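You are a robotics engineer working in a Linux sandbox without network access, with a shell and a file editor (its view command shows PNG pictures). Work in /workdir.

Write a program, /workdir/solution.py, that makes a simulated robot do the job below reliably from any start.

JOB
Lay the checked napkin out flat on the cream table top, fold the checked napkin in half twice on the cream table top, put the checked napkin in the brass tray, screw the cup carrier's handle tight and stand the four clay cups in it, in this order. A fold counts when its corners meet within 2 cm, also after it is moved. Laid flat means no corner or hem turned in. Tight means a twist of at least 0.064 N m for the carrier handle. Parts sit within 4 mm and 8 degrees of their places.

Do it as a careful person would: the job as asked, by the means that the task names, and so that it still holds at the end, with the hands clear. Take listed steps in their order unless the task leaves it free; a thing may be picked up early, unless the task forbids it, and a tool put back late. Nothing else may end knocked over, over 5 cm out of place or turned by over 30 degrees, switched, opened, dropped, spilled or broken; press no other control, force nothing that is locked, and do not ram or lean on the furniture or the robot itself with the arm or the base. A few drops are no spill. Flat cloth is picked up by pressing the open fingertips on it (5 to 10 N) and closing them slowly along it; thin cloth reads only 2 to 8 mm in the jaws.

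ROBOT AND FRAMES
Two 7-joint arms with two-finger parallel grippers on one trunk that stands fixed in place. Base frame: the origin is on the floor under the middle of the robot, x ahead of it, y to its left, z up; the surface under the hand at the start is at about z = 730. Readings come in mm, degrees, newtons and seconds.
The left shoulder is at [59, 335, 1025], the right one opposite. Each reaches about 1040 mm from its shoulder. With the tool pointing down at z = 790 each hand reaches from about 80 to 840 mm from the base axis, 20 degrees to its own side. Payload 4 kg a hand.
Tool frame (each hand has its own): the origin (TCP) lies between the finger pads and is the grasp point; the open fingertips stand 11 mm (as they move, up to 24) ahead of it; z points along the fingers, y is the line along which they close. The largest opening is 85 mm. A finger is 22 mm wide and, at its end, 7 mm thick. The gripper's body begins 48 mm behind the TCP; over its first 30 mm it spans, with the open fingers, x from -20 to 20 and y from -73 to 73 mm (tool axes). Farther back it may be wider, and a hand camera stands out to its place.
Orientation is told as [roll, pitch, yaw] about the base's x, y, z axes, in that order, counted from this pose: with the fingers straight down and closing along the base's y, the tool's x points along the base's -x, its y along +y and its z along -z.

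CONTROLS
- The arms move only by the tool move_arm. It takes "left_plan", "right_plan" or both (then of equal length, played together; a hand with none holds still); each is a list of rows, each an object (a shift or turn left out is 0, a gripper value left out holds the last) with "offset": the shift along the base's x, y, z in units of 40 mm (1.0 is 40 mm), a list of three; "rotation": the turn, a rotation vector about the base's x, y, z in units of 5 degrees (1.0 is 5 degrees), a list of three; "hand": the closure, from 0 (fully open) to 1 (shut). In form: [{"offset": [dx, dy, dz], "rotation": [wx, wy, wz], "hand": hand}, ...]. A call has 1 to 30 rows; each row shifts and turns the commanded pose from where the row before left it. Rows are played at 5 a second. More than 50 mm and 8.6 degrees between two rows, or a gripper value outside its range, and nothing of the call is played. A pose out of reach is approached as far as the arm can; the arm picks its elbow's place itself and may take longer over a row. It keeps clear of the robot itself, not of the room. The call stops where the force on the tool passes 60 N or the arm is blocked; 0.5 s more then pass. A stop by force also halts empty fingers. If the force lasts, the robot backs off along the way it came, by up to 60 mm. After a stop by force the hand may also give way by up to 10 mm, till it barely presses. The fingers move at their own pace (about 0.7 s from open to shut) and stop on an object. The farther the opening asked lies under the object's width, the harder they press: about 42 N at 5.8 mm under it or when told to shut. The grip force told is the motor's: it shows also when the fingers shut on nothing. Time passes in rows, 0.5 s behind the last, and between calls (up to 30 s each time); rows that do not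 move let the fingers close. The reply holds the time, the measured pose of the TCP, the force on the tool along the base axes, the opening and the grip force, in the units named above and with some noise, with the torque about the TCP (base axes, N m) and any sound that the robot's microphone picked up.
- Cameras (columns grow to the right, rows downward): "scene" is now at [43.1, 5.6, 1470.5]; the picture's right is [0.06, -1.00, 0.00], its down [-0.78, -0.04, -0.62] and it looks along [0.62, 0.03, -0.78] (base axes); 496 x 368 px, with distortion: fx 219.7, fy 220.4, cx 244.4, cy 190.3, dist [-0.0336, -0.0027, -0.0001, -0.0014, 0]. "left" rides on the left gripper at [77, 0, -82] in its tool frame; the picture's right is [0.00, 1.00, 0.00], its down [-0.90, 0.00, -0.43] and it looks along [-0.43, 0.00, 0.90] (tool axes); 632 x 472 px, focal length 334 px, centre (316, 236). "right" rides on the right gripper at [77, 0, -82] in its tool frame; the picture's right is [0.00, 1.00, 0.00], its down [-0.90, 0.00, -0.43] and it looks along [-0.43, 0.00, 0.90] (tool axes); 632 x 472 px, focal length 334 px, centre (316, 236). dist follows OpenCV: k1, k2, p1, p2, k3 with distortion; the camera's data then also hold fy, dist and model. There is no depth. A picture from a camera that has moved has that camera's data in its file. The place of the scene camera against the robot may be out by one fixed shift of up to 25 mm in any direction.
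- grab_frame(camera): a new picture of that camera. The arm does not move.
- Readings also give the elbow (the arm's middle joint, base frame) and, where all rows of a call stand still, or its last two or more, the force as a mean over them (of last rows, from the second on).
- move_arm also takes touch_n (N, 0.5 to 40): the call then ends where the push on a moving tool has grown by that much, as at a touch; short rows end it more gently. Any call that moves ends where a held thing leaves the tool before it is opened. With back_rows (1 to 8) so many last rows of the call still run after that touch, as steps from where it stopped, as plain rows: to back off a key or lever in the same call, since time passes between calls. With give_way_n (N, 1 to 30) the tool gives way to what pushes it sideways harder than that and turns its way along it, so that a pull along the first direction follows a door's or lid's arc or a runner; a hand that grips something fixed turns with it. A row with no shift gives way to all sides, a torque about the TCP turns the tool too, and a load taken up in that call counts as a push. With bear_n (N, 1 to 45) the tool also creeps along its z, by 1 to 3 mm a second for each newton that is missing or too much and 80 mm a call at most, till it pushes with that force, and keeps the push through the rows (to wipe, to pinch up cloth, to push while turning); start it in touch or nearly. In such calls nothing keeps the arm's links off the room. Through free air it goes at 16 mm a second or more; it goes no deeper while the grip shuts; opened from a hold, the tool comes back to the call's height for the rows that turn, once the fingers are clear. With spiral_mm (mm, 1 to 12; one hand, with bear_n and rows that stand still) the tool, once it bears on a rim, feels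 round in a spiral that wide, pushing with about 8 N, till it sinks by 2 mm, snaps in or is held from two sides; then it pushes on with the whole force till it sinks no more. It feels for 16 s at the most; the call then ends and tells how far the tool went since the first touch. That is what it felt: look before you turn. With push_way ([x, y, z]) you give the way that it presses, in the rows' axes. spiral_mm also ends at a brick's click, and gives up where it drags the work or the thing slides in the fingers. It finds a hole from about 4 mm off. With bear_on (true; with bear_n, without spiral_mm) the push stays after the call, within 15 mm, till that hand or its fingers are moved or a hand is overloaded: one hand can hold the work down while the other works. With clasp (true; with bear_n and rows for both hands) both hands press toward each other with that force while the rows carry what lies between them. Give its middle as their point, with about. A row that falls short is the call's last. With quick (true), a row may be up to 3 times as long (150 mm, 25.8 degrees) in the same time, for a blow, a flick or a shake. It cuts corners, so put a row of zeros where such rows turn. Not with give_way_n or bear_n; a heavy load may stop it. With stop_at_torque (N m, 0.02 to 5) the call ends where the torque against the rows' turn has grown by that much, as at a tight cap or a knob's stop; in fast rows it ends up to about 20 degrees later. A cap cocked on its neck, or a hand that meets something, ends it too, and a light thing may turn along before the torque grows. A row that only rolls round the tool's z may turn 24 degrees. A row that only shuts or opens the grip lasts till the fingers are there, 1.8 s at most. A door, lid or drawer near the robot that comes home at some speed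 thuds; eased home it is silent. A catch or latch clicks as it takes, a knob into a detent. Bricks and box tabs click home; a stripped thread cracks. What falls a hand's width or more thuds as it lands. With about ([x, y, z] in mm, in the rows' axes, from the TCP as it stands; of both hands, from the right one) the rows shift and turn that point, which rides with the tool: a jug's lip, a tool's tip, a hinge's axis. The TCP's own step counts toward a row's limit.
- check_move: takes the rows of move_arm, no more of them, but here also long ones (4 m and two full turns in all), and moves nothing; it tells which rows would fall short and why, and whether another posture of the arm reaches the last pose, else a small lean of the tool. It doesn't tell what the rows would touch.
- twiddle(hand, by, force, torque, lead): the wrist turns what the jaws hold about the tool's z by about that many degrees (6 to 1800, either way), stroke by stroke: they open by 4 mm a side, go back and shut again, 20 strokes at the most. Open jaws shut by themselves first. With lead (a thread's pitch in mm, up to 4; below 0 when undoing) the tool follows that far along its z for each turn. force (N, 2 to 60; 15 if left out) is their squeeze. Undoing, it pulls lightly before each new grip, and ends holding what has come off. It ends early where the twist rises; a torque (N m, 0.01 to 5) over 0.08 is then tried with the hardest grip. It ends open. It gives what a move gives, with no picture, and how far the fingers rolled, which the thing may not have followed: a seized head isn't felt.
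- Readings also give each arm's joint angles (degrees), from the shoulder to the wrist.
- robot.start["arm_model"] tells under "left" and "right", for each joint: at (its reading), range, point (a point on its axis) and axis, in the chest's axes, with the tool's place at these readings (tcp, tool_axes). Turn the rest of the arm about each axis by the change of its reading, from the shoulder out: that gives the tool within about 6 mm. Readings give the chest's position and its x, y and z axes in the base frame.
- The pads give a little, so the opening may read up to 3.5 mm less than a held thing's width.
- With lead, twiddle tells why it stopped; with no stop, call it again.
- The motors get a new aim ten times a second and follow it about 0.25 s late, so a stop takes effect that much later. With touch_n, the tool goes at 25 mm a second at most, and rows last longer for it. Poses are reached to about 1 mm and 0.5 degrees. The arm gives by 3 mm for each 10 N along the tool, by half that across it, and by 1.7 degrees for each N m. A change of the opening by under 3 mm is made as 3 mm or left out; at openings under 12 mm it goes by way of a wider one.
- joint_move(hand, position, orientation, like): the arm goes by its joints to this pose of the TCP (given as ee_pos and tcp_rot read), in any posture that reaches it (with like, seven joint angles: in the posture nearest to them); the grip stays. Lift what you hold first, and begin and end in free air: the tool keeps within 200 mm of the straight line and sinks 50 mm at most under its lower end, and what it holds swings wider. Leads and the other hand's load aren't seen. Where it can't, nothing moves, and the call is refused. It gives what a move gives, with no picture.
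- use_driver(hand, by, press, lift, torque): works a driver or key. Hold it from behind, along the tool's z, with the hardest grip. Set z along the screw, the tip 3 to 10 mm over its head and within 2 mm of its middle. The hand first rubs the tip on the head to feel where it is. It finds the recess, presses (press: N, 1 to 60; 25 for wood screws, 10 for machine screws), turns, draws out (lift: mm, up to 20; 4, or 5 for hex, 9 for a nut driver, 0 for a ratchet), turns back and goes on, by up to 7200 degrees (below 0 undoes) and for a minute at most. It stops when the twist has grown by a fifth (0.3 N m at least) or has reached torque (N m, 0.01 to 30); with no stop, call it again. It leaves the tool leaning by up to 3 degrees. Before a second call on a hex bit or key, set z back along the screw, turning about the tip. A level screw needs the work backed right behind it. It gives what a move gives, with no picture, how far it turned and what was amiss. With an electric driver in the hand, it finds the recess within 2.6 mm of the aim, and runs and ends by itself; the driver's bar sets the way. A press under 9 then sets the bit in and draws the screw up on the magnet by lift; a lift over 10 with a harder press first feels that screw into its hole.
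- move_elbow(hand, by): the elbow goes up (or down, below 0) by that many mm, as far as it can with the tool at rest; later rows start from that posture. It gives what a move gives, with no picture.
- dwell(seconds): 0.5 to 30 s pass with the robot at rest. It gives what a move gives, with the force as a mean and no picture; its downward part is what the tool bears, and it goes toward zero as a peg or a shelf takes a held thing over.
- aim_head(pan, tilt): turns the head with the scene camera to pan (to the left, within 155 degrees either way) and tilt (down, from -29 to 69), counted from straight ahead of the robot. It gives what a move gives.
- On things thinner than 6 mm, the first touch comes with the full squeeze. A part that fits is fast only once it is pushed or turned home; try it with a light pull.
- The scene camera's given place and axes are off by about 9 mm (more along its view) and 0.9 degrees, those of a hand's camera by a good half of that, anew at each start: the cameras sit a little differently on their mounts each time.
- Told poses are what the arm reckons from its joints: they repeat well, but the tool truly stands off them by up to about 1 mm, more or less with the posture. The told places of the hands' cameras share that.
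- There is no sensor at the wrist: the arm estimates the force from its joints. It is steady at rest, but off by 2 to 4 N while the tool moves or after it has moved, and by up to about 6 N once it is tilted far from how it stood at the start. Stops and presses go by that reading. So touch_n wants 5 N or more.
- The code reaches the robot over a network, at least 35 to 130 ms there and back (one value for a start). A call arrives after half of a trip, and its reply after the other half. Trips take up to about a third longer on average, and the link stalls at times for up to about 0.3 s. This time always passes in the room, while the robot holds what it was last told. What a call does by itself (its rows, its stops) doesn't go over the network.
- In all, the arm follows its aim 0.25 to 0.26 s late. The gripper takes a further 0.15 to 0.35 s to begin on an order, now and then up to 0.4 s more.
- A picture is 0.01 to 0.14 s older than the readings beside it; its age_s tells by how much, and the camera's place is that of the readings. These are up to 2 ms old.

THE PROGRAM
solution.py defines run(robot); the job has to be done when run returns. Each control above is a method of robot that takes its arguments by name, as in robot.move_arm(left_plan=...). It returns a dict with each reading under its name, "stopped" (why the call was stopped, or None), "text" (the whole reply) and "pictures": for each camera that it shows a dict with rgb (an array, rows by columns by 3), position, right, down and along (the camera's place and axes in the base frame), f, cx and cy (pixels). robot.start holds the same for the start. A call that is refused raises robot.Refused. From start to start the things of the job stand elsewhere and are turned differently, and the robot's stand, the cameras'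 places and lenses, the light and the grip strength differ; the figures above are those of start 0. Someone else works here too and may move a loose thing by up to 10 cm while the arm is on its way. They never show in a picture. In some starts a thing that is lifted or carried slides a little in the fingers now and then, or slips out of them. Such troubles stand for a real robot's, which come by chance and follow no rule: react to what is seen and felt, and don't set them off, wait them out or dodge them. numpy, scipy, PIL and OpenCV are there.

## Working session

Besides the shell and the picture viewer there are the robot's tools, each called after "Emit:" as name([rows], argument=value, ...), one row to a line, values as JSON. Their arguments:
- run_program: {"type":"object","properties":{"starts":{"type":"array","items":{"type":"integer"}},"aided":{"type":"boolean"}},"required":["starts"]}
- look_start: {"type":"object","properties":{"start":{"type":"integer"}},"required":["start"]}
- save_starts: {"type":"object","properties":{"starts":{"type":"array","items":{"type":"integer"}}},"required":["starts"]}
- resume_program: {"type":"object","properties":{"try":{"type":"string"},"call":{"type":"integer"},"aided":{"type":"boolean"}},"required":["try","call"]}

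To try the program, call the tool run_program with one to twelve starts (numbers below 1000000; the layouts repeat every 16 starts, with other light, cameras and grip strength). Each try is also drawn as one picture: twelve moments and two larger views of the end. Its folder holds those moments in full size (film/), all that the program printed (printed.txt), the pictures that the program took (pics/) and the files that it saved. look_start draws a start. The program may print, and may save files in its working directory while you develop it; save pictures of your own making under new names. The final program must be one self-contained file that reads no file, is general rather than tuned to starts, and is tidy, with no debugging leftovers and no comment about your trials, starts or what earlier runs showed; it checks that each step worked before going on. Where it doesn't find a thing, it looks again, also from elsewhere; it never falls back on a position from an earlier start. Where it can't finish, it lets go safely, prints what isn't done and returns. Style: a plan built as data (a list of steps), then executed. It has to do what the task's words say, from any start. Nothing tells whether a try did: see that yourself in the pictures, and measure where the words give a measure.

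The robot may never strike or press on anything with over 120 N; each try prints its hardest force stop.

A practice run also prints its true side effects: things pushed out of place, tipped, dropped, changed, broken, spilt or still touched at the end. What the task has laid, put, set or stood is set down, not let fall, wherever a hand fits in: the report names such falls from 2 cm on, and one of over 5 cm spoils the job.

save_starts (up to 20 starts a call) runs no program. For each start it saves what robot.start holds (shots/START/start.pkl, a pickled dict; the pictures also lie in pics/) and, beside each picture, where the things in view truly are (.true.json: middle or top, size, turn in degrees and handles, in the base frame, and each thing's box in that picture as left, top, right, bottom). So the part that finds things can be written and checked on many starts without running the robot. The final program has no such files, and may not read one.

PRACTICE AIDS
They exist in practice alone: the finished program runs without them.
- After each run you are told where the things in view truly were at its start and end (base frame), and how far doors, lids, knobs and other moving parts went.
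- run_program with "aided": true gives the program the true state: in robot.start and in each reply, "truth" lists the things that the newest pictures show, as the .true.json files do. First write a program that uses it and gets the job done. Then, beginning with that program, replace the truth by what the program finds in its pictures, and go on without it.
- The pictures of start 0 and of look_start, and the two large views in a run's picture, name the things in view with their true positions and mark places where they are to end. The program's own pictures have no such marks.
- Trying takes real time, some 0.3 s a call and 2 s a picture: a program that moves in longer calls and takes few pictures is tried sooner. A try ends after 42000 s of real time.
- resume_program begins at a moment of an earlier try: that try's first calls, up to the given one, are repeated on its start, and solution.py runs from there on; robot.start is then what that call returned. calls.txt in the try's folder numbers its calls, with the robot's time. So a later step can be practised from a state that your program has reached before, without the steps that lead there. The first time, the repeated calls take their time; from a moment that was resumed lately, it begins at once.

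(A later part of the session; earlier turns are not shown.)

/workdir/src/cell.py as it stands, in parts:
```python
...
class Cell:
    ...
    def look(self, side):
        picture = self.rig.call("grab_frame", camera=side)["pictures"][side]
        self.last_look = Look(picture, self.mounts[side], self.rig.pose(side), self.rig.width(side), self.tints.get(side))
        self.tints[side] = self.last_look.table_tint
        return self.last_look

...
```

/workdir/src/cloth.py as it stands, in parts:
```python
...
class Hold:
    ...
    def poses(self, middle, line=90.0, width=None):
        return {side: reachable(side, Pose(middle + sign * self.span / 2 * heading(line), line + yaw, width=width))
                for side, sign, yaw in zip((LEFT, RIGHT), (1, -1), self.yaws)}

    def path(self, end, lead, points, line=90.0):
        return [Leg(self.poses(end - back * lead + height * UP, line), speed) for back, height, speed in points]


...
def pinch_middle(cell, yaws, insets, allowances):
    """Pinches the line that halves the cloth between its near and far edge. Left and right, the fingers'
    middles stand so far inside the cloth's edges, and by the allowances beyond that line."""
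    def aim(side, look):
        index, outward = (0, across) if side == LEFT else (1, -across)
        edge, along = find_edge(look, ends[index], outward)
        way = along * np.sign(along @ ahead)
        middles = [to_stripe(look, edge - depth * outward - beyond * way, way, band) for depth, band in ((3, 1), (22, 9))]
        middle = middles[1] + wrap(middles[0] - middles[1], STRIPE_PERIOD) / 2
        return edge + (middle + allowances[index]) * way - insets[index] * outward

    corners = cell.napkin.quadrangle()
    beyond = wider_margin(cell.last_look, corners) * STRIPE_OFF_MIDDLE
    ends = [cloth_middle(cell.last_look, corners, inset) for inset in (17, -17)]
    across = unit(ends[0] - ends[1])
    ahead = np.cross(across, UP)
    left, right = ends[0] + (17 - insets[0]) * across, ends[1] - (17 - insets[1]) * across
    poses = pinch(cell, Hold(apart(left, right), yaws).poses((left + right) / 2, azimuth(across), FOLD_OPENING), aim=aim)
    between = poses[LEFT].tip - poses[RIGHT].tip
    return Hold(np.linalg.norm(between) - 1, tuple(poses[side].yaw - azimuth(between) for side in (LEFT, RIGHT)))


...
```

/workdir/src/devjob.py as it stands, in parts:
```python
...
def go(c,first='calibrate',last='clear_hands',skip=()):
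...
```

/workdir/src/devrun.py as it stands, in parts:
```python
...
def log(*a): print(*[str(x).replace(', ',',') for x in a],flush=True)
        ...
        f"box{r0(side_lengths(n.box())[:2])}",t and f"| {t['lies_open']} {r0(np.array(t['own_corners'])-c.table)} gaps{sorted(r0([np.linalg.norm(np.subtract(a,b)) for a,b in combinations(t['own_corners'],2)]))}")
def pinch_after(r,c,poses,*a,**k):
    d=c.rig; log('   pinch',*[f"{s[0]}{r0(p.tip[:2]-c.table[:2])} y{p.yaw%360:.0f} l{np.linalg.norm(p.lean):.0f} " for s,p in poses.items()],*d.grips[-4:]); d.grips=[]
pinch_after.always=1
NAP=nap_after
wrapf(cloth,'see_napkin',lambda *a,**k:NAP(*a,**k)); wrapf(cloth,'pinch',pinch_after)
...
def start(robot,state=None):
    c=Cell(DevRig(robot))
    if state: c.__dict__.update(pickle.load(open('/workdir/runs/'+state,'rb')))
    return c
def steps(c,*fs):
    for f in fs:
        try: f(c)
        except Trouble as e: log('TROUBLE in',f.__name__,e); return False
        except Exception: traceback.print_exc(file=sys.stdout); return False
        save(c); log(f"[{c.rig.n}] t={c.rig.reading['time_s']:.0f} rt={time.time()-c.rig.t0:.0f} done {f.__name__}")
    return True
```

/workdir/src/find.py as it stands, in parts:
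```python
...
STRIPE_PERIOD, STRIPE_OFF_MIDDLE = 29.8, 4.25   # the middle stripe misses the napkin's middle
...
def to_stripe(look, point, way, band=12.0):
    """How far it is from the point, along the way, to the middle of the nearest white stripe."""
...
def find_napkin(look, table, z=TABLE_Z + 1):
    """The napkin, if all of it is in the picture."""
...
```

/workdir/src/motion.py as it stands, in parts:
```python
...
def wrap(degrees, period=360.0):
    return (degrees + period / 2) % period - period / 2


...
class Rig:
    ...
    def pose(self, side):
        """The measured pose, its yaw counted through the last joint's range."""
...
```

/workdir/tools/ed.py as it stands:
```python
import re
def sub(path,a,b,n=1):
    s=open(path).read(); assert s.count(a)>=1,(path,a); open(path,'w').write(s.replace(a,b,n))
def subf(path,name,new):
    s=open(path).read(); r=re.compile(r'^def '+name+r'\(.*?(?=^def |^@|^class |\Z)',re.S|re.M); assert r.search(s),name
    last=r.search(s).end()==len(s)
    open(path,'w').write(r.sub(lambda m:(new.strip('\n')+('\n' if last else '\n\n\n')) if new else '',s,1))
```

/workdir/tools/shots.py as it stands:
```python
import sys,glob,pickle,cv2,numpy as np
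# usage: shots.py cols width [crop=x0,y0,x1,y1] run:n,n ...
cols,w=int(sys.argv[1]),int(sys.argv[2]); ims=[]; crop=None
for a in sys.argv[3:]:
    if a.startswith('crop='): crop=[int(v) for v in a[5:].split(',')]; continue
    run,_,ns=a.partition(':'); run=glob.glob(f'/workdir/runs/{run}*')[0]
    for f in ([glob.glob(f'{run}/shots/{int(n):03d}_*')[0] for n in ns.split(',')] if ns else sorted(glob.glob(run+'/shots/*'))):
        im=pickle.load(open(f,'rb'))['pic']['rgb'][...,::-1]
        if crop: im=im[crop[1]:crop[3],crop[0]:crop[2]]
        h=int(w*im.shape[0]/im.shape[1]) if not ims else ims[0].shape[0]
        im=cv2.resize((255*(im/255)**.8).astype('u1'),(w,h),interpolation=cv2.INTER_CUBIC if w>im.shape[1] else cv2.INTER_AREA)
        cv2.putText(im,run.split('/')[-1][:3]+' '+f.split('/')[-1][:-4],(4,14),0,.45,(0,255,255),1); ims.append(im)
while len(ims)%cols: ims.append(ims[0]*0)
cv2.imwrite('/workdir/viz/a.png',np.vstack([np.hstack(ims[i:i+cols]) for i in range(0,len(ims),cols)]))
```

View /workdir/viz/a.png

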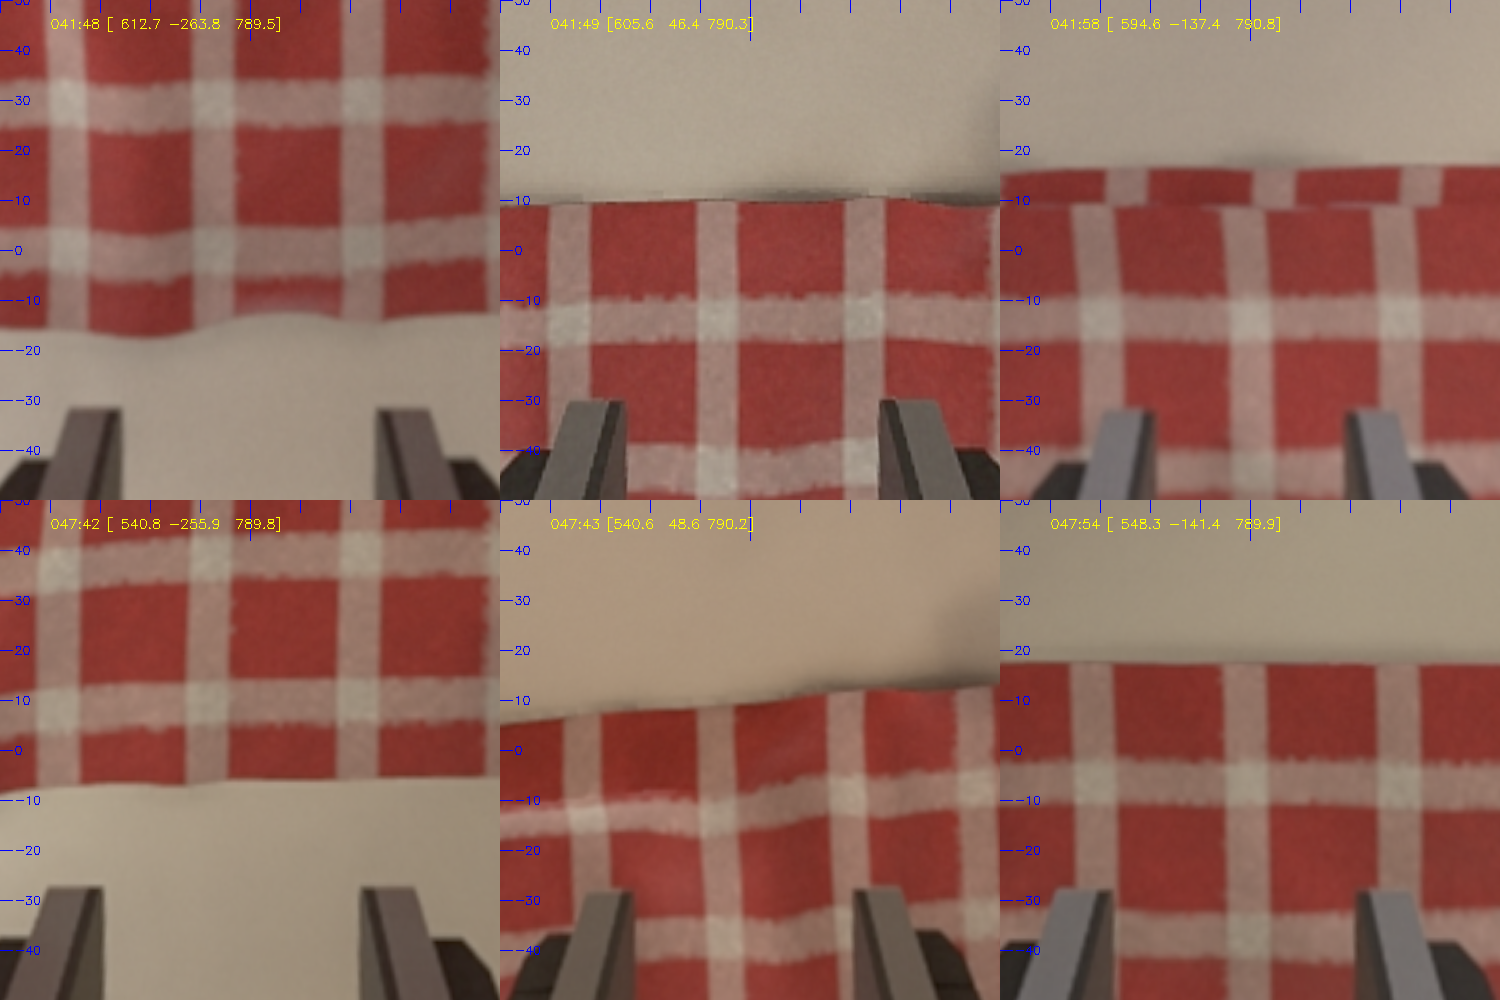

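```bash
cd /workdir; python3 - <<'E'
import sys; sys.path.insert(0,'tools')
from ed import *
sub('src/cloth.py','''        way = along * np.sign(along @ ahead)
        middles = [to_stripe(look, edge - depth * outward - beyond * way, way, band) for depth, band in ((3, 1), (22, 9))]
        middle = middles[1] + wrap(middles[0] - middles[1], STRIPE_PERIOD) / 2
        return edge + (middle + allowances[index]) * way - insets[index] * outward
''','''        middle = to_stripe(look, edge - 19 * outward - beyond * ahead, ahead, 9)
        if insets[index] < 0:
            middle += wrap(to_stripe(look, edge - 3 * outward - beyond * ahead, along, 1) - middle, STRIPE_PERIOD) / 2
        return edge + (middle + allowances[index]) * ahead - insets[index] * outward
''')
sub('src/cloth.py','''middles stand so far inside the cloth's edges, and by the allowances beyond that line."""''','''middles stand so far inside the cloth's edges, and by the allowances beyond that line.
    On the bare margin of a lower layer, they go between the two layers' middles."""''')
sub('src/devrun.py','''def pinch_after(r,c,poses,*a,**k):
    d=c.rig;''','''def pinch_after(r,c,poses,*a,**k):
    d=c.rig
    if r and k.get('aim'): log('   aim',*[f"{s[0]}{np.round(r[s].tip-poses[s].tip,1)[:2].tolist()} at{np.round(d.pose(s).tip-r[s].tip,1).tolist()}" for s in r])
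    pass;''')
E
cat > solution.py <<'E'
import sys; sys.path.insert(0,'/workdir/src')
from devjob import *
def run(robot):
    c=start(robot,'047_start1/states/040.pkl'); c.napkin=find_napkin(c.look(RIGHT),c.table,732)
    steps(c,fold_first,fold_second,fetch_tray,put_in_tray)
E
ls runs/047_start1/states; python3 -c "
import sys; sys.path.insert(0,'src'); import devjob"
```

```text
000.pkl
006.pkl
012.pkl
014.pkl
027.pkl
040.pkl
052.pkl
063.pkl
```

Emit:
resume_program(try="047_start1", call=40, aided=true)

```text
start 1: the program ran to its end; ended at 191 s after 40 calls; force stops 0; side effects: none; picture: runs/056_start1/film.png
truly, at the start (base frame, mm): checked napkin middle [676.0, -50.0, 746.0], its own corners [[720.0, 58.0, 738.0], [650.0, -24.0, 730.0], [648.0, -169.0, 757.0], [760.0, -65.0, 732.0]], 19% lying open; cream table top top [670.0, 10.0, 730.0], turned -90.0 degrees; tea tray top [555.0, -289.0, 734.0], turned -81.0 degrees; cup carrier middle [465.0, 384.0, 753.0], turned 96.0 degrees; clay tea cup middle [615.0, 265.0, 762.0], turned -154.0 degrees; clay tea cup middle [611.0, 405.0, 762.0], turned 141.0 degrees; clay tea cup middle [710.0, 442.0, 762.0], turned -91.0 degrees; clay tea cup middle [715.0, 275.0, 762.0], turned -89.0 degrees; carrier handle middle [674.0, 161.0, 793.0], turned -57.0 degrees; brass tray middle [555.0, -289.0, 741.0], turned -81.0 degrees
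truly, at the end (base frame, mm): checked napkin middle [631.0, -269.0, 738.0], its own corners [[545.0, -346.0, 735.0], [544.0, -344.0, 737.0], [542.0, -346.0, 742.0], [552.0, -342.0, 746.0]], 25% lying open; cream table top top [670.0, 10.0, 730.0], turned -90.0 degrees; tea tray top [629.0, -270.0, 734.0], turned -90.0 degrees; cup carrier middle [465.0, 384.0, 753.0], turned 96.0 degrees; clay tea cup middle [615.0, 265.0, 762.0], turned -154.0 degrees; clay tea cup middle [611.0, 405.0, 762.0], turned 141.0 degrees; clay tea cup middle [710.0, 442.0, 762.0], turned -91.0 degrees; clay tea cup middle [715.0, 275.0, 762.0], turned -89.0 degrees; carrier handle middle [674.0, 161.0, 793.0], turned -57.0 degrees; brass tray middle [629.0, -270.0, 741.0], turned -90.0 degrees; carrier leaflet middle [863.0, 215.0, 863.0], turned -88.0 degrees; microwave door middle [628.0, -704.0, 1051.0], turned to 0.0 degrees (shut 0.0, open 100.0)
truly, parts that move: microwave turntable turns from 0 (shut) to 90 (open) degrees: 0 at the start, 0 to 0 on the way, 0 at the end; microwave door turns from 0 (shut) to 100 (open) degrees: 0 at the start, 0 to 0 on the way, 0 at the end
   aim l[4.9,2.9] at[1.3,-0.7,1.9] r[4.5,0.1] at[1.5,0.4,1.6]
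   pinch l[-132,39] y270 l0  r[-131,-264] y270 l0  10.9:6.7,14,10/1.6,34,7
[12] nap 0.47 s[336,161,325,160] b[4,6,4,2] | top-bot far[1,0][6,4,4] near[2,3][6,9,2] len 334/334
[12] t=124 rt=180 done fold_first
   aim l[-0.2,-8.9] at[1.4,-1.8,2.4] r[-4.6,-2.0] at[1.4,0.2,1.9]
   pinch l[-123,-14] y270 l0  r[-122,-173] y90 l0  37.5:2.9,15,8/1.9,13,7 39.2:2.4,34,2/1.6,34,1
[23] nap 0.25 s[167,164,167,169] b[1,2,2,9] | GAP 12 [[0,1,1,1],[1,-2,3,1],[2,-3,-3,5],[3,5,0,10]]
[23] t=152 rt=528 done fold_second
[29] t=165 rt=568 done fetch_tray
[31] nap 0.25 s[165,164,167,168] b[1,3,2,10] | GAP 12 [[0,1,1,1],[1,-2,3,1],[2,-3,-3,5],[3,5,0,10]]
   pinch l[-50,37] y268 l16  r[-55,-99] y88 l16  77.1:2.4,34,6/2.4,34,4
[40] nap 0.24 s[162,165,163,163] b[0,1,1,8] | GAP 14 [[0,-1,-2,5],[1,-2,0,7],[2,-4,-2,12],[3,6,2,16]]
[40] t=191 rt=821 done put_in_tray
```

```bash
cd /workdir
python3 tools/shots.py 3 560 crop=116,40,516,340 056_start1:12,23,40; cat src/carrier.py
```

```text
from scipy.optimize import linear_sum_assignment

from cell import *

# --- The carrier, its handle and the cups ---
STUD_TOP, THREAD_START, THREAD_PITCH = 46.0, 37.0, 1.0
STROKE_YAW, STROKE, MOST_STROKES = 225.0, 130.0, 20
SEATING_TWIST, TIGHT_TWIST = 0.06, 0.15     # N m
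NEAREST_CARRIER, SLANT, IMPOSSIBLE = 366.0, 41.0, -100.0


@dataclass(frozen=True)
class Grip:
    """How the left hand takes a kind of thing: the grip's height over the thing's foot, how far
    the fingertips go beyond that, the opening, the width when held, and the leans that will do."""
    height: float
    depth: float
    opening: float
    width: float
    leans: tuple

    def pose(self, foot, yaw, lean):
        pose = Pose(foot + self.height * UP, yaw, lean * heading(yaw), self.opening)
        return pose.shifted(self.depth * pose.axes()[:, 2])

    def holds(self, rig):
        return abs(rig.width(LEFT) - self.width) < 4.5


BY_STUD = Grip(CARRIER_TOP + 5, 0.0, 30.0, 6.0, (0, 6, -6))
BY_KNOB = Grip(KNOB_MIDDLE, 12.0, 50.0, 2 * HANDLE_RADIUS, (0, -6, -12, 12))
BY_RIM = Grip(CUP_HEIGHT - 2, TCP_TO_TIP, 72.0, 2 * CUP_RADIUS - 2, (0, 6, 12, 18, 24, -6, -12, -18))


def ease(cell, pose, but):
    """How easily the left arm takes the pose. Its elbow swings out toward the wall as the wrist rolls clockwise."""
    joints = posture(LEFT, pose)
    if not joints or abs(joints[6]) > 160:
        return IMPOSSIBLE
    swivel, lift = np.radians(joints[:2])
    elbow = SHOULDER[LEFT][1] - UPPER_ARM * np.sin(lift) * np.sin(swivel) + 0.6 * joints[6]
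    room = min(cell.clearance(pose, pose.width, but), cell.wall() - 78 - elbow)
    return min(room, 14) - abs(joints[6]) / 40 - np.linalg.norm(pose.lean) / 8 if room > 2 else IMPOSSIBLE


def best_yaw(cell, grip, foot, lean, but):
    """The ease of the best pose to hold a thing at that foot with that lean, and the pose."""
    poses = [grip.pose(foot, yaw, lean) for yaw in range(0, 360, 10)]
    return max(((ease(cell, pose, but), pose) for pose in poses), key=lambda option: option[0])


def plan_transfer(cell, grip, sources, targets):
    """Shares the targets out among the sources; returns the easiest pair with its two poses."""
    but = sources[0] if len(sources) == 1 else None
    picks = [[best_yaw(cell, grip, foot, lean, foot) for lean in grip.leans] for foot in sources]
    places = [[best_yaw(cell, grip, foot, lean, but) for lean in grip.leans] for foot in targets]
    worths = np.array([[[a[0] + b[0] for a, b in zip(pick, place)] for place in places] for pick in picks])
    i, j = max(zip(*linear_sum_assignment(worths.max(2), maximize=True)), key=lambda pair: worths[pair].max())
    pick, place = (poses[worths[i, j].argmax()][1] for poses in (picks[i], places[j]))
    if worths[i, j].max() < IMPOSSIBLE / 2:
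        raise Trouble(f"there is no room for the hand at {np.round(sources[i][:2]).tolist()}")
    return sources[i], targets[j], pick, place.but(width=None)


def above(pose, mm):
    return {LEFT: reachable(LEFT, pose.shifted(mm * UP))}


def take(cell, grip, foot, pose, finder):
    """Grips the thing at that foot, after a last look by the finder. Returns the pose that holds it."""
    rig = cell.rig
    cell.travel(above(pose, 70))
    found = finder(cell.look(LEFT))
    if found is None or apart(found, foot) > 9:
        raise Trouble("it does not stand where it was seen")
    pose = pose.shifted(at_height(found - foot, 0))
    rig.reach(Leg(above(pose, 45)), Leg({LEFT: pose}, speed=100), Leg({LEFT: pose.but(width=SHUT)}))
    if not grip.holds(rig):
        let_off(cell, grip)
        raise Trouble("it is not in the jaws")
    return pose.but(width=None)


def let_off(cell, grip, rise=70):
    pose = cell.rig.pose(LEFT).but(width=grip.opening - 2)
    cell.rig.move(Leg({LEFT: pose}), Leg({LEFT: pose}, rows=2), Leg(above(pose, rise), speed=160))


def lower(cell, pose):
    """Lowers the held thing till it bears on something; returns how far above the pose that was."""
    if not cell.rig.move(Leg({LEFT: pose.shifted(-12 * UP)}, speed=25), touch_n=5):
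        return -np.inf
    return cell.rig.pose(LEFT).tip[2] - pose.tip[2]


def put_back(cell, grip, pick):
    """Stands the thing, if it is still held, where it was taken."""
    if grip.holds(cell.rig):
        cell.travel(above(pick, 25), over=pick.tip[2] + 170)
        lower(cell, pick)
        let_off(cell, grip)


def plan_righting(cell, shape, height, middle, yaw):
    """The grip for a lying thing, that far from its foot, and the poses to pick it,
    to lay it on a free spot, to take it there at a slant and to hold it upright."""
    radius = np.interp(height, *shape.T)
    swing = 90 - np.degrees(np.arctan((shape[-1, 1] - shape[0, 1]) / shape[-1, 0]))
    grip = Grip(radius, min(radius - 8.5, 12), 2 * radius + 20, 2 * radius + 1, (0, 12, -12, 24, -24))
    point = middle + (height - shape[-1, 0] / 2) * heading(yaw)
    worth, way, lean = max((ease(cell, grip.pose(point, yaw + 90 + 90 * way, lean), None), way, lean)
                           for way in (1, -1) for lean in grip.leans)
    options = [[grip.pose(spot, turn, lean), grip.pose(spot, turn, way * SLANT),
                grip.pose(spot + (height - radius) * UP, turn, way * (SLANT - swing))]
               for spot in (cell.at(x, y) for x in (-160, -100) for y in (-40, 30)) for turn in range(0, 360, 15)]
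    worths = [sum(ease(cell, pose, None) for pose in poses) for poses in options]
    if min(worth, max(worths)) < IMPOSSIBLE / 2:
        raise Trouble("there is no room for the hand at the thing that lies on its side")
    return grip, grip.pose(point, yaw + 90 + 90 * way, lean), *options[np.argmax(worths)]


def stand_up(cell, shape, height, near):
    """Stands the thing that lies near that point on its foot; returns where."""
    rig = cell.rig
    middle, yaw = cell.search("the fallen thing", lambda look: find_lying(look, cell.table, shape, cell.things()), LEFT, near, 320)
    grip, pick, laid, slanted, upright = plan_righting(cell, shape, height, middle, yaw)
    take(cell, grip, middle, pick, lambda look: middle)
    cell.travel(above(laid.but(width=None), 12))
    lower(cell, laid.but(width=None))
    rig.reach(Leg({LEFT: laid}), Leg({LEFT: laid}, rows=2), Leg({LEFT: slanted}), Leg({LEFT: slanted.but(width=SHUT)}))
    slanted, upright = slanted.but(width=None), upright.but(width=None)
    rig.reach(Leg(above(slanted, height + 10), speed=150), Leg(above(upright, 20)))
    if not grip.holds(rig) or abs(lower(cell, upright)) > 12:
        raise Trouble("the fallen thing does not stand on its foot")
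    free = rig.pose(LEFT).but(width=grip.opening)
    rig.reach(Leg({LEFT: free}), Leg({LEFT: free}, rows=3), Leg({LEFT: free.shifted(-45 * free.axes()[:, 2])}, speed=120),
              Leg({LEFT: Pose(at_height(free.tip, CLEAR_Z), free.yaw)}))
    return at_height(upright.tip - grip.depth * upright.axes()[:, 2], TABLE_Z)


def see_carrier(cell):
    """Finds the carrier; True if its handle stands on it."""
    cell.carrier = cell.search("the carrier", lambda look: find_carrier(look, cell.table), LEFT,
                               cell.carrier[0] + [30, -70, CARRIER_TOP], 340, {RIGHT: cell.resting(RIGHT)})
    foot = cell.carrier[0] + THREAD_START * UP
    mounted = shows_foot(cell.last_look, foot)
    cell.handle = foot if mounted else cell.handle
    return mounted


def draw_carrier(cell):
    """Slides the carrier a little where the wall or the arm's own shoulder would be too near for the hand."""
    cell.travel({LEFT: looking(LEFT, cell.at(-60, 270), 500), RIGHT: cell.resting(RIGHT)})
    cell.note_standing(cell.look(LEFT))
    mounted = see_carrier(cell)
    middle, yaw = cell.carrier
    shift = np.clip(middle, [NEAREST_CARRIER, -np.inf, 0], [np.inf, cell.wall() - WALL_ROOM + 4, np.inf]) - middle
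    if np.linalg.norm(shift) < 8:
        return
    grip, foot = (BY_KNOB, cell.handle) if mounted else (BY_STUD, middle)
    _, _, pick, _ = plan_transfer(cell, grip, [foot], [foot + shift])
    pick = take(cell, grip, foot, pick, lambda look: (follow_carrier(look, cell.carrier) or [None])[0])
    cell.rig.reach(Leg({LEFT: pick.shifted(shift)}, speed=60), Leg({LEFT: pick.shifted(shift)}))
    let_off(cell, grip)
    cell.carrier = (middle + shift, yaw)
    see_carrier(cell)
    if apart(cell.carrier[0], middle + shift) > 10:
        raise Trouble("the carrier has not come along")


def see_handle(cell):
    """Finds the loose handle, and stands it up if it has fallen."""
    def note(look):
        cell.handle = find_handle(look, cell.table)
        return [None] if cell.handle is not None else find_lying(look, cell.table, HANDLE_SHAPE, cell.things())

    near = cell.at(0, 220) if cell.handle is None else at_height(cell.handle, TABLE_Z)
    for _ in range(3):
        lying = cell.search("the handle", note, LEFT, near - [110, 0, 0], 420)[0]
        if lying is None:
            return
        near = stand_up(cell, HANDLE_SHAPE, KNOB_MIDDLE, lying)
    raise Trouble("the handle does not stay upright")


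def set_handle(cell):
    """Stands the handle on the carrier's stud."""
    if see_carrier(cell):
        return
    see_handle(cell)
    foot, _, pick, place = plan_transfer(cell, BY_KNOB, [cell.handle], [cell.carrier[0] + THREAD_START * UP])
    pick = take(cell, BY_KNOB, foot, pick, lambda look: find_handle(look, cell.table))
    try:
        cell.travel(above(place, 18), over=pick.tip[2] + CUP_HEIGHT + 20)
        carrier = follow_carrier(cell.look(LEFT), cell.carrier)
        if not carrier or not BY_KNOB.holds(cell.rig):
            raise Trouble("the handle is not over the stud")
        place, cell.carrier = place.shifted(carrier[0] - cell.carrier[0]), carrier
        cell.rig.reach(Leg(above(place, 15), rows=2))
        if lower(cell, place) > 5:
            cell.rig.call("move_arm", left_plan=[{}] * 5, bear_n=8, spiral_mm=6, push_way=[0, 0, -1])
        cell.look(LEFT)
        if abs(cell.rig.pose(LEFT).tip[2] - place.tip[2]) > 4:
            raise Trouble("the handle does not go onto the stud")
    except Trouble:
        put_back(cell, BY_KNOB, pick)
        raise
    cell.handle = at_height(cell.carrier[0] + cell.rig.pose(LEFT).tip - place.tip, TABLE_Z + THREAD_START)
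    let_off(cell, BY_KNOB, 0)


def twist_borne(cell):
    """Turns the handle on a little, pressing the carrier onto the table; returns the twist that it then bears."""
    rig = cell.rig
    rig.call("move_arm", left_plan=[{"hand": 1.0}])
    loaded = rig.call("move_arm", left_plan=[{}] * 2 + [{"rotation": [0, 0, -0.3]}] * 4, bear_n=4)["left_wrist_torque"][2]
    return loaded - rig.call("move_arm", left_plan=[{"hand": closure(BY_KNOB.width + 14)}])["left_wrist_torque"][2]


def tighten(cell):
    """Turns the handle in short strokes, which keep the elbow off the wall, till it bears a good twist."""
    rig = cell.rig
    start = BY_KNOB.pose(cell.handle, STROKE_YAW, 0).but(width=BY_KNOB.width + 14)
    if apart(rig.pose(LEFT).tip, start.tip) > 10:
        cell.travel(above(start, 50))
    for _ in range(MOST_STROKES):
        rig.reach(Leg({LEFT: start}))
        stopped = rig.call("twiddle", hand=LEFT, by=STROKE, lead=THREAD_PITCH, torque=SEATING_TWIST)["stopped"]
        if stopped and twist_borne(cell) > TIGHT_TWIST:
            return let_off(cell, BY_KNOB)
    raise Trouble("the handle does not come tight")


def holes(cell):
    middle, yaw = cell.carrier
    return [middle + HOLE_OUT * heading(yaw + angle) + CUP_SEAT * UP for angle in (45, 135, 225, 315)]


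def see_cups(cell):
    """Finds all four cups upright, or else returns where one lies on its side."""
    def note(look):
        cell.carrier = follow_carrier(look, cell.carrier) or find_carrier(look, cell.table) or cell.carrier
        cell.handle = cell.carrier[0] + THREAD_START * UP
        cell.note_cups(look, [hole for hole in holes(cell) if hole_filled(look, hole)]
                       + [cup for cup in find_cups(look, cell.table) if apart(cup, cell.carrier[0]) > CARRIER_HALF + 20])
        return [None] if len(cell.cups) == 4 else find_lying(look, cell.table, CUP_SHAPE, cell.things())

    middle = at_height(np.mean(cell.cups + 2 * [cell.carrier[0]], axis=0), TABLE_Z)
    cell.cups = []
    return cell.search("one of the cups", note, LEFT, middle, 480)[0]


def loose_cups(cell):
    return [cup for cup in cell.cups if cup[2] < TABLE_Z + 1]


def stand_cup(cell):
    """Stands one of the loose cups in one of the empty holes."""
    empty = [hole for hole in holes(cell) if all(apart(cup, hole) > 20 for cup in cell.cups)]
    foot, hole, pick, place = plan_transfer(cell, BY_RIM, loose_cups(cell), empty)
    pick = take(cell, BY_RIM, foot, pick, lambda look: follow_cup(look, foot))
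    try:
        cell.travel(above(place, 36), over=pick.tip[2] + THREAD_START + HANDLE_HEIGHT + 12)
        cell.carrier = follow_carrier(cell.look(LEFT), cell.carrier) or cell.carrier
        if not BY_RIM.holds(cell.rig):
            raise Trouble("the cup has slipped out of the hand")
        planned, hole = hole, min(holes(cell), key=lambda other: apart(other, hole))
        place = place.shifted(hole - planned)
        cell.rig.reach(Leg(above(place, 33)))
        if not -8 < lower(cell, place) < 14:
            raise Trouble("the cup does not go into its hole")
    except Trouble:
        put_back(cell, BY_RIM, pick)
        raise
    let_off(cell, BY_RIM)
    cell.cups = [hole if cup is foot else cup for cup in cell.cups]


def stand_cups(cell):
    """Goes on till a look shows all four cups in the carrier."""
    for _ in range(5):
        lying = see_cups(cell)
        if lying is not None:
            cell.cups.append(stand_up(cell, CUP_SHAPE, 44, lying))
        elif not loose_cups(cell):
            return
        while lying is None and loose_cups(cell):
            stand_cup(cell)
    raise Trouble("a cup does not stay in the carrier")
```

View /workdir/viz/a.png

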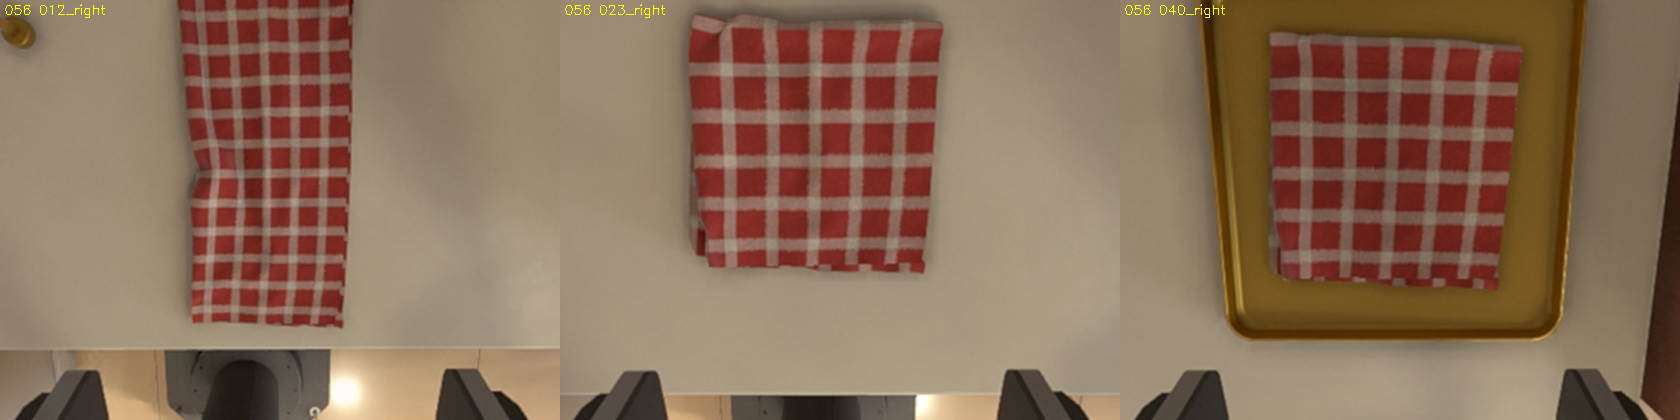

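```bash
cd /workdir; cat > solution.py <<'E'
import sys; sys.path.insert(0,'/workdir/src')
from devjob import *
def run(robot): go(start(robot))
E
cat src/devcar.py; cat tools/build.py; cat src/header.txt
```

```text
from devrun import *
import carrier
from carrier import *
def tr(c,name): return [(r0(np.array(t['centre'])-c.table),round(t['yaw']),t['tilt']) for t in c.rig.truth.get(name,[])]
def hand(c): p=c.rig.pose(LEFT); return f"L{r0(p.tip-c.table)} y{p.yaw:.0f} l{np.dot(p.lean,heading(p.yaw)):.0f} w{c.rig.width(LEFT)} er{c.wall()-c.rig.reading['left_elbow'][1]:.0f}"
def take_after(r,c,grip,foot,*a):
    if not c.rig.truth: return
    t=[t for n in('cup carrier','carrier handle','clay tea cup') for t in c.rig.truth.get(n,[])]; t=min(t,key=lambda t:apart(t['centre'],foot))
    log(f'  [{c.rig.n}] take',t['name'][-6:],hand(c),r and f"err{np.round((r.tip-grip.depth*r.axes()[:,2]-t['centre'])[:2],1).tolist()}")
take_after.always=1
wrapf(carrier,'take',take_after)
def lower_after(r,c,pose):
    k=c.rig.thing('cup carrier'); log(f'  [{c.rig.n}] lower {r:.1f}',hand(c),f"carr err{np.round((c.carrier[0]-k['centre'])[:2],1).tolist()} {wrap(c.carrier[1]-k['yaw'],90):.1f}")
wrapf(carrier,'lower',lower_after)
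def car_after(r,c): save(c); log(f'  [{c.rig.n}] carrier',r,tr(c,'cup carrier'),'h',tr(c,'carrier handle'))
wrapf(carrier,'see_carrier',car_after)
def cups_after(r,c): save(c); log(f'  [{c.rig.n}] cups',len(c.cups),'loose',len(loose_cups(c)),'lying',r is not None and r0(r-c.table),*([] if len(c.cups)==4 else [tr(c,'clay tea cup')]))
wrapf(carrier,'twist_borne',lambda r,c:log(f'  twist {r:.2f}',c.rig.tw))
cups_after.always=1
wrapf(carrier,'see_cups',cups_after)
def plan_after(r,c,shape,h,m,yaw): log('  righting',r0(m-c.table),yaw,[f'{r0(p.tip-c.table)} y{p.yaw%360:.0f} l{np.dot(p.lean,heading(p.yaw)):.0f}' for p in r[1:]])
wrapf(carrier,'plan_righting',plan_after)
def up_after(r,c,*a): c.rig.pic(LEFT); log(f'  [{c.rig.n}] stood',r is not None and r0(r-c.table),tr(c,'clay tea cup' if len(a[0])==2 else 'carrier handle'))
up_after.always=1
wrapf(carrier,'stand_up',up_after)
def mask_napkin(c):
    k=c.rig.corners(); m=k.mean(0); pts=np.linspace(m+1.25*(k-m),m+1.25*(np.roll(k,1,0)-m),20).reshape(-1,3)+8*UP; old=Cell.things
    Cell.things=lambda s,but=None: old(s,but)+[pts]
def retry(c,*fs):
    for f in fs:
        for k in range(3):
            if steps(c,f): break
        else: return
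"""Concatenates the modules into one self-contained file."""
import re,sys
MODS=['motion','sight','find','cell','cloth','carrier','job']
DOC=open('/workdir/src/header.txt').read()
body=[]
for m in MODS:
    s=open(f'/workdir/src/{m}.py').read()
    body.append(re.sub(r'^(from \S+ import .*|import .*)\n','',s,flags=re.M).strip('\n'))
out=DOC+'\n'+'\n\n\n'.join(body)+'\n'
path=sys.argv[1] if len(sys.argv)>1 else '/workdir/solution.py'
open(path,'w').write(out); compile(out,path,'exec')
names=re.findall(r'^(?:def|class) (\w+)',out,re.M); assert len(names)==len(set(names)),[n for n in names if names.count(n)>1]
print(path,len(out.split('\n')),'lines')
"""Folds the napkin into the tray, screws the carrier's handle on and stands the four cups in the carrier.

All places come from the hand cameras. The napkin is laid flat hem by hem with both hands, and folded by
lifting its middle line and laying it down with both halves trailing. PLAN, at the end, lists the steps.
"""
from contextlib import suppress
from dataclasses import dataclass, replace
from itertools import permutations, product

import cv2
import numpy as np
from scipy.ndimage import gaussian_filter1d, minimum_filter1d
from scipy.optimize import least_squares, linear_sum_assignment
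from scipy.spatial.transform import Rotation
```

Emit:
run_program(starts=[130,139], aided=true)

```text
start 130: the program ran to its end; ended at 756 s after 293 calls; force stops 0; side effects: none; picture: runs/057_start130/film.png
truly, at the start (base frame, mm): checked napkin middle [586.0, 86.0, 746.0], its own corners [[675.0, 157.0, 731.0], [566.0, 108.0, 730.0], [499.0, -10.0, 731.0], [620.0, 60.0, 730.0]], 18% lying open; cream table top top [670.0, 110.0, 730.0], turned -90.0 degrees; tea tray top [645.0, -192.0, 734.0], turned -94.0 degrees; cup carrier middle [478.0, 336.0, 753.0], turned 74.0 degrees; clay tea cup middle [631.0, 526.0, 762.0], turned -107.0 degrees; clay tea cup middle [509.0, 520.0, 762.0], turned -166.0 degrees; clay tea cup middle [718.0, 511.0, 762.0], turned 89.0 degrees; clay tea cup middle [684.0, 367.0, 762.0], turned -141.0 degrees; carrier handle middle [626.0, 251.0, 793.0], turned -118.0 degrees; carrier leaflet middle [866.0, 360.0, 863.0], turned -89.0 degrees; brass tray middle [645.0, -192.0, 741.0], turned -94.0 degrees
truly, at the end (base frame, mm): checked napkin middle [637.0, -192.0, 738.0], its own corners [[553.0, -267.0, 735.0], [548.0, -259.0, 735.0], [558.0, -282.0, 739.0], [562.0, -268.0, 748.0]], 26% lying open; cream table top top [670.0, 110.0, 730.0], turned -90.0 degrees; tea tray top [644.0, -191.0, 734.0], turned -93.0 degrees; cup carrier middle [478.0, 336.0, 753.0], turned 72.0 degrees; clay tea cup middle [504.0, 283.0, 771.0], turned -118.0 degrees; clay tea cup middle [532.0, 364.0, 771.0], turned -135.0 degrees; clay tea cup middle [424.0, 308.0, 771.0], turned 152.0 degrees; clay tea cup middle [450.0, 393.0, 771.0], turned -124.0 degrees; carrier handle middle [478.0, 336.0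, 828.0], turned -109.0 degrees; brass tray middle [644.0, -191.0, 741.0], turned -93.0 degrees; carrier leaflet middle [866.0, 360.0, 863.0], turned -89.0 degrees; microwave door middle [628.0, -604.0, 1051.0], turned to 0.0 degrees (shut 0.0, open 100.0)
truly, parts that move: microwave door turns from 0 (shut) to 100 (open) degrees: 0 at the start, 0 to 0 on the way, 0 at the end; microwave turntable turns from 0 (shut) to 90 (open) degrees: 0 at the start, 0 to 0 on the way, 0 at the end
:2.4,6,7/2.4,5,8 65.3:2.0,28,2/1.6,28,-0
   laid 1 295 rt3232
[154] nap 0.95 s[326,317,323,335] b[3,1,0,6] | 0.95 diag 470/464 [[54,43,9],[-275,47,1],[-277,-290,5],[52,-282,3]]
[154] t=380 rt=3238 done lay_flat
   aim l[5.3,1.6] at[1.8,-0.5,1.7] r[4.9,-4.8] at[1.1,-0.2,2.0]
   pinch l[-110,34] y270 l0  r[-112,-272] y270 l0  92.8:2.4,4,7/1.6,27,9 94.9:1.6,28,1/1.6,28,9
[166] nap 0.49 s[331,162,331,167] b[4,2,1,0] | top-bot far[1,0][-6,-4,3] near[2,3][0,14,2] len 335/329
   aim l[1.5,0.9] at[1.4,-1.5,2.4] r[1.9,-2.3] at[1.4,0.6,1.8]
   pinch l[-124,-9] y268 l0  r[-129,-172] y88 l0  21.4:4.8,3,8/6.0,12,9 23.3:2.0,28,1/6.0,11,9
[177] nap 0.25 s[164,165,168,178] b[7,5,3,4] | GAP 23 [[0,1,0,1],[1,-3,4,4],[2,4,-12,9],[3,-3,8,14]]
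[177] t=435 rt=3638 done fold_second
[185] nap 0.26 s[164,166,168,179] b[7,4,3,4] | GAP 23 [[0,1,0,1],[1,-3,4,4],[2,4,-12,9],[3,-3,8,14]]
   pinch l[-49,33] y270 l16  r[-49,-105] y90 l18  62.2:2.4,28,0/3.2,28,6
[194] nap 0.25 s[163,166,168,177] b[10,1,4,6] | GAP 25 [[0,-2,2,5],[1,-8,9,5],[2,4,-12,9],[3,7,1,18]]
[194] t=476 rt=3800 done put_in_tray
  [204] carrier False [([-192,225,23],74,0)] h [([-44,140,63],-117,0)]
  [206] carrier False [([-192,225,23],74,0)] h [([-44,140,63],-117,0)]
  [211] take handle L[-44,140,100] y170 l-0 w26.8 er225 err[0.7,-0.0]
  [215] lower -0.2 L[-192,225,137] y180 l0 w26.8 er187 carr err[0.6,-0.1] -0.3
[217] t=509 rt=3871 done set_handle
  twist 0.11 [130,130,130,130,130,130,130,130,22]
  twist 0.07 [130,130,130,130,130,130,130,130,22,0]
  twist 0.37 [130,130,130,130,130,130,130,130,22,0,0]
[249] t=666 rt=4153 done tighten
  [251] cups 4 loose 4 lying False
  [253] take ea cup L[50,403,108] y220 l-12 w71.2 er217 None
Could not stand the four cups in the carrier: it does not stand where it was seen.
  [256] cups 4 loose 4 lying False
  [259] take ea cup L[19,254,39] y150 l-12 w55.6 er207 err[0.8,0.2]
  [263] lower 1.7 L[-215,277,50] y160 l-12 w54.4 er189 carr err[0.4,0.5] -0.2
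  [267] take ea cup L[-164,412,40] y130 l12 w56.4 er174 err[0.5,0.1]
  [271] lower 0.4 L[-141,255,48] y160 l12 w56.4 er258 carr err[0.6,0.5] -0.3
  [275] take ea cup L[2,337,38] y160 l-12 w56.4 er167 err[1.0,1.0]
  [279] lower -1.0 L[-244,203,47] y250 l-12 w56.0 er378 carr err[0.0,0.5] -0.4
  [283] take ea cup L[-42,420,40] y130 l18 w56.4 er195 err[0.8,0.3]
  [287] lower 0.1 L[-168,178,49] y120 l18 w56.4 er331 carr err[-0.2,1.5] -0.1
  [292] cups 4 loose 0 lying False
[292] t=754 rt=4336 done stand_cups
The job is done.
elbow room 162

start 139: the program ran to its end; ended at 188 s after 78 calls; force stops 0; side effects: none; picture: runs/057_start139/film.png
truly, at the start (base frame, mm): checked napkin middle [575.0, -41.0, 747.0], its own corners [[631.0, 60.0, 732.0], [563.0, 3.0, 731.0], [530.0, -154.0, 731.0], [625.0, -52.0, 730.0]], 16% lying open; cream table top top [670.0, 10.0, 730.0], turned -90.0 degrees; tea tray top [586.0, -284.0, 734.0], turned -94.0 degrees; cup carrier middle [461.0, 318.0, 753.0], turned -93.0 degrees; clay tea cup middle [603.0, 367.0, 762.0], turned -19.0 degrees; clay tea cup middle [527.0, 126.0, 762.0], turned 125.0 degrees; clay tea cup middle [691.0, 411.0, 762.0], turned -93.0 degrees; clay tea cup middle [608.0, 239.0, 762.0], turned -110.0 degrees; carrier handle middle [692.0, 230.0, 793.0], turned -94.0 degrees; brass tray middle [586.0, -284.0, 741.0], turned -94.0 degrees
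truly, at the end (base frame, mm): checked napkin middle [543.0, -100.0, 732.0], its own corners [[703.0, 70.0, 738.0], [377.0, 59.0, 732.0], [380.0, -271.0, 739.0], [704.0, -259.0, 731.0]], 93% lying open; cream table top top [670.0, 10.0, 730.0], turned -90.0 degrees; tea tray top [853.0, -336.0, 734.0], turned -90.0 degrees; cup carrier middle [461.0, 318.0, 753.0], turned -93.0 degrees; clay tea cup middle [603.0, 367.0, 762.0], turned -19.0 degrees; clay tea cup middle [527.0, 126.0, 762.0], turned 125.0 degrees; clay tea cup middle [691.0, 411.0, 762.0], turned -93.0 degrees; clay tea cup middle [608.0, 239.0, 762.0], turned -110.0 degrees; carrier handle middle [692.0, 230.0, 793.0], turned -94.0 degrees; carrier leaflet middle [874.0, 260.0, 863.0], turned -91.0 degrees
truly, parts that move: microwave turntable turns from 0 (shut) to 90 (open) degrees: 0 at the start, 0 to 0 on the way, 0 at the end; microwave door turns from 0 (shut) to 100 (open) degrees: 0 at the start, 0 to 0 on the way, 0 at the end
[6] t=21 rt=54 done survey
[14] nap 0.15 s[80,204,81,204] b[3,2,1,8] | 0.16
   pinch l[-54,36] y216 l0  r[-74,-144] y137 l0  47.7:3.2,6,8/3.2,5,7 49.4:2.4,29,0/2.0,29,2
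   laid 1 330 rt539
[27] nap 0.44 s[106,379,221,286] b[13,13,15,2] | 0.45
   pinch l[-121,-31] y152 l0  r[-15,-310] y252 l0  80.9:2.0,3,6/2.4,4,8 83.3:1.5,30,-0/2.0,29,1
   laid -1 296 rt880
[39] nap 0.93 s[317,329,320,323] b[0,5,1,0] | 0.94 diag 468/454 [[32,58,9],[-293,50,2],[-295,-277,9],[28,-271,1]]
   pinch l[21,46] y226 l0  r[14,-256] y134 l0  10.4:2.4,4,6/1.2,4,7 12.4:2.0,30,2/0.0,24,0
Taking the napkin again: the napkin is not in both hands.
[48] nap 0.93 s[314,327,322,329] b[2,3,0,3] | 0.94 diag 468/455 [[35,56,9],[-291,51,2],[-294,-277,9],[29,-273,1]]
   pinch l[-276,37] y135 l0  r[-279,-264] y223 l0  33.8:3.2,3,6/2.7,4,7 36.3:1.5,30,-0/2.0,30,-1
   laid -1 295 rt1360
[60] nap 0.93 s[316,334,318,325] b[2,3,5,2] | 0.94 diag 470/458 [[28,62,6],[-299,45,2],[-295,-279,10],[32,-271,1]]
   pinch l[16,48] y221 l0  r[17,-256] y137 l0  62.9:2.4,4,6/1.2,2,8 65.7:2.0,30,1/0.0,24,0
Taking the napkin again: the napkin is not in both hands.
[69] nap 0.94 s[316,330,321,328] b[2,4,3,1] | 0.95 diag 469/456 [[30,59,7],[-295,47,2],[-292,-282,9],[32,-271,1]]
   pinch l[18,46] y223 l0  r[18,-257] y137 l0  80.1:2.0,30,6/0.0,25,7
Taking the napkin again: the napkin is not in both hands.
[77] nap 0.93 s[319,327,316,330] b[2,4,1,2] | 0.93 diag 470/456 [[34,59,8],[-292,48,2],[-289,-282,9],[35,-270,1]]
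Could not lay the napkin out flat: the napkin does not lie flat.
Not done: lay the napkin out flat; fold the napkin in half; fold the napkin in half again; draw the tray up; put the napkin in the tray; slide the tray back to its place; make room round the carrier; stand the handle on the carrier's stud; screw the handle tight; stand the four cups in the carrier.
elbow room 167
```

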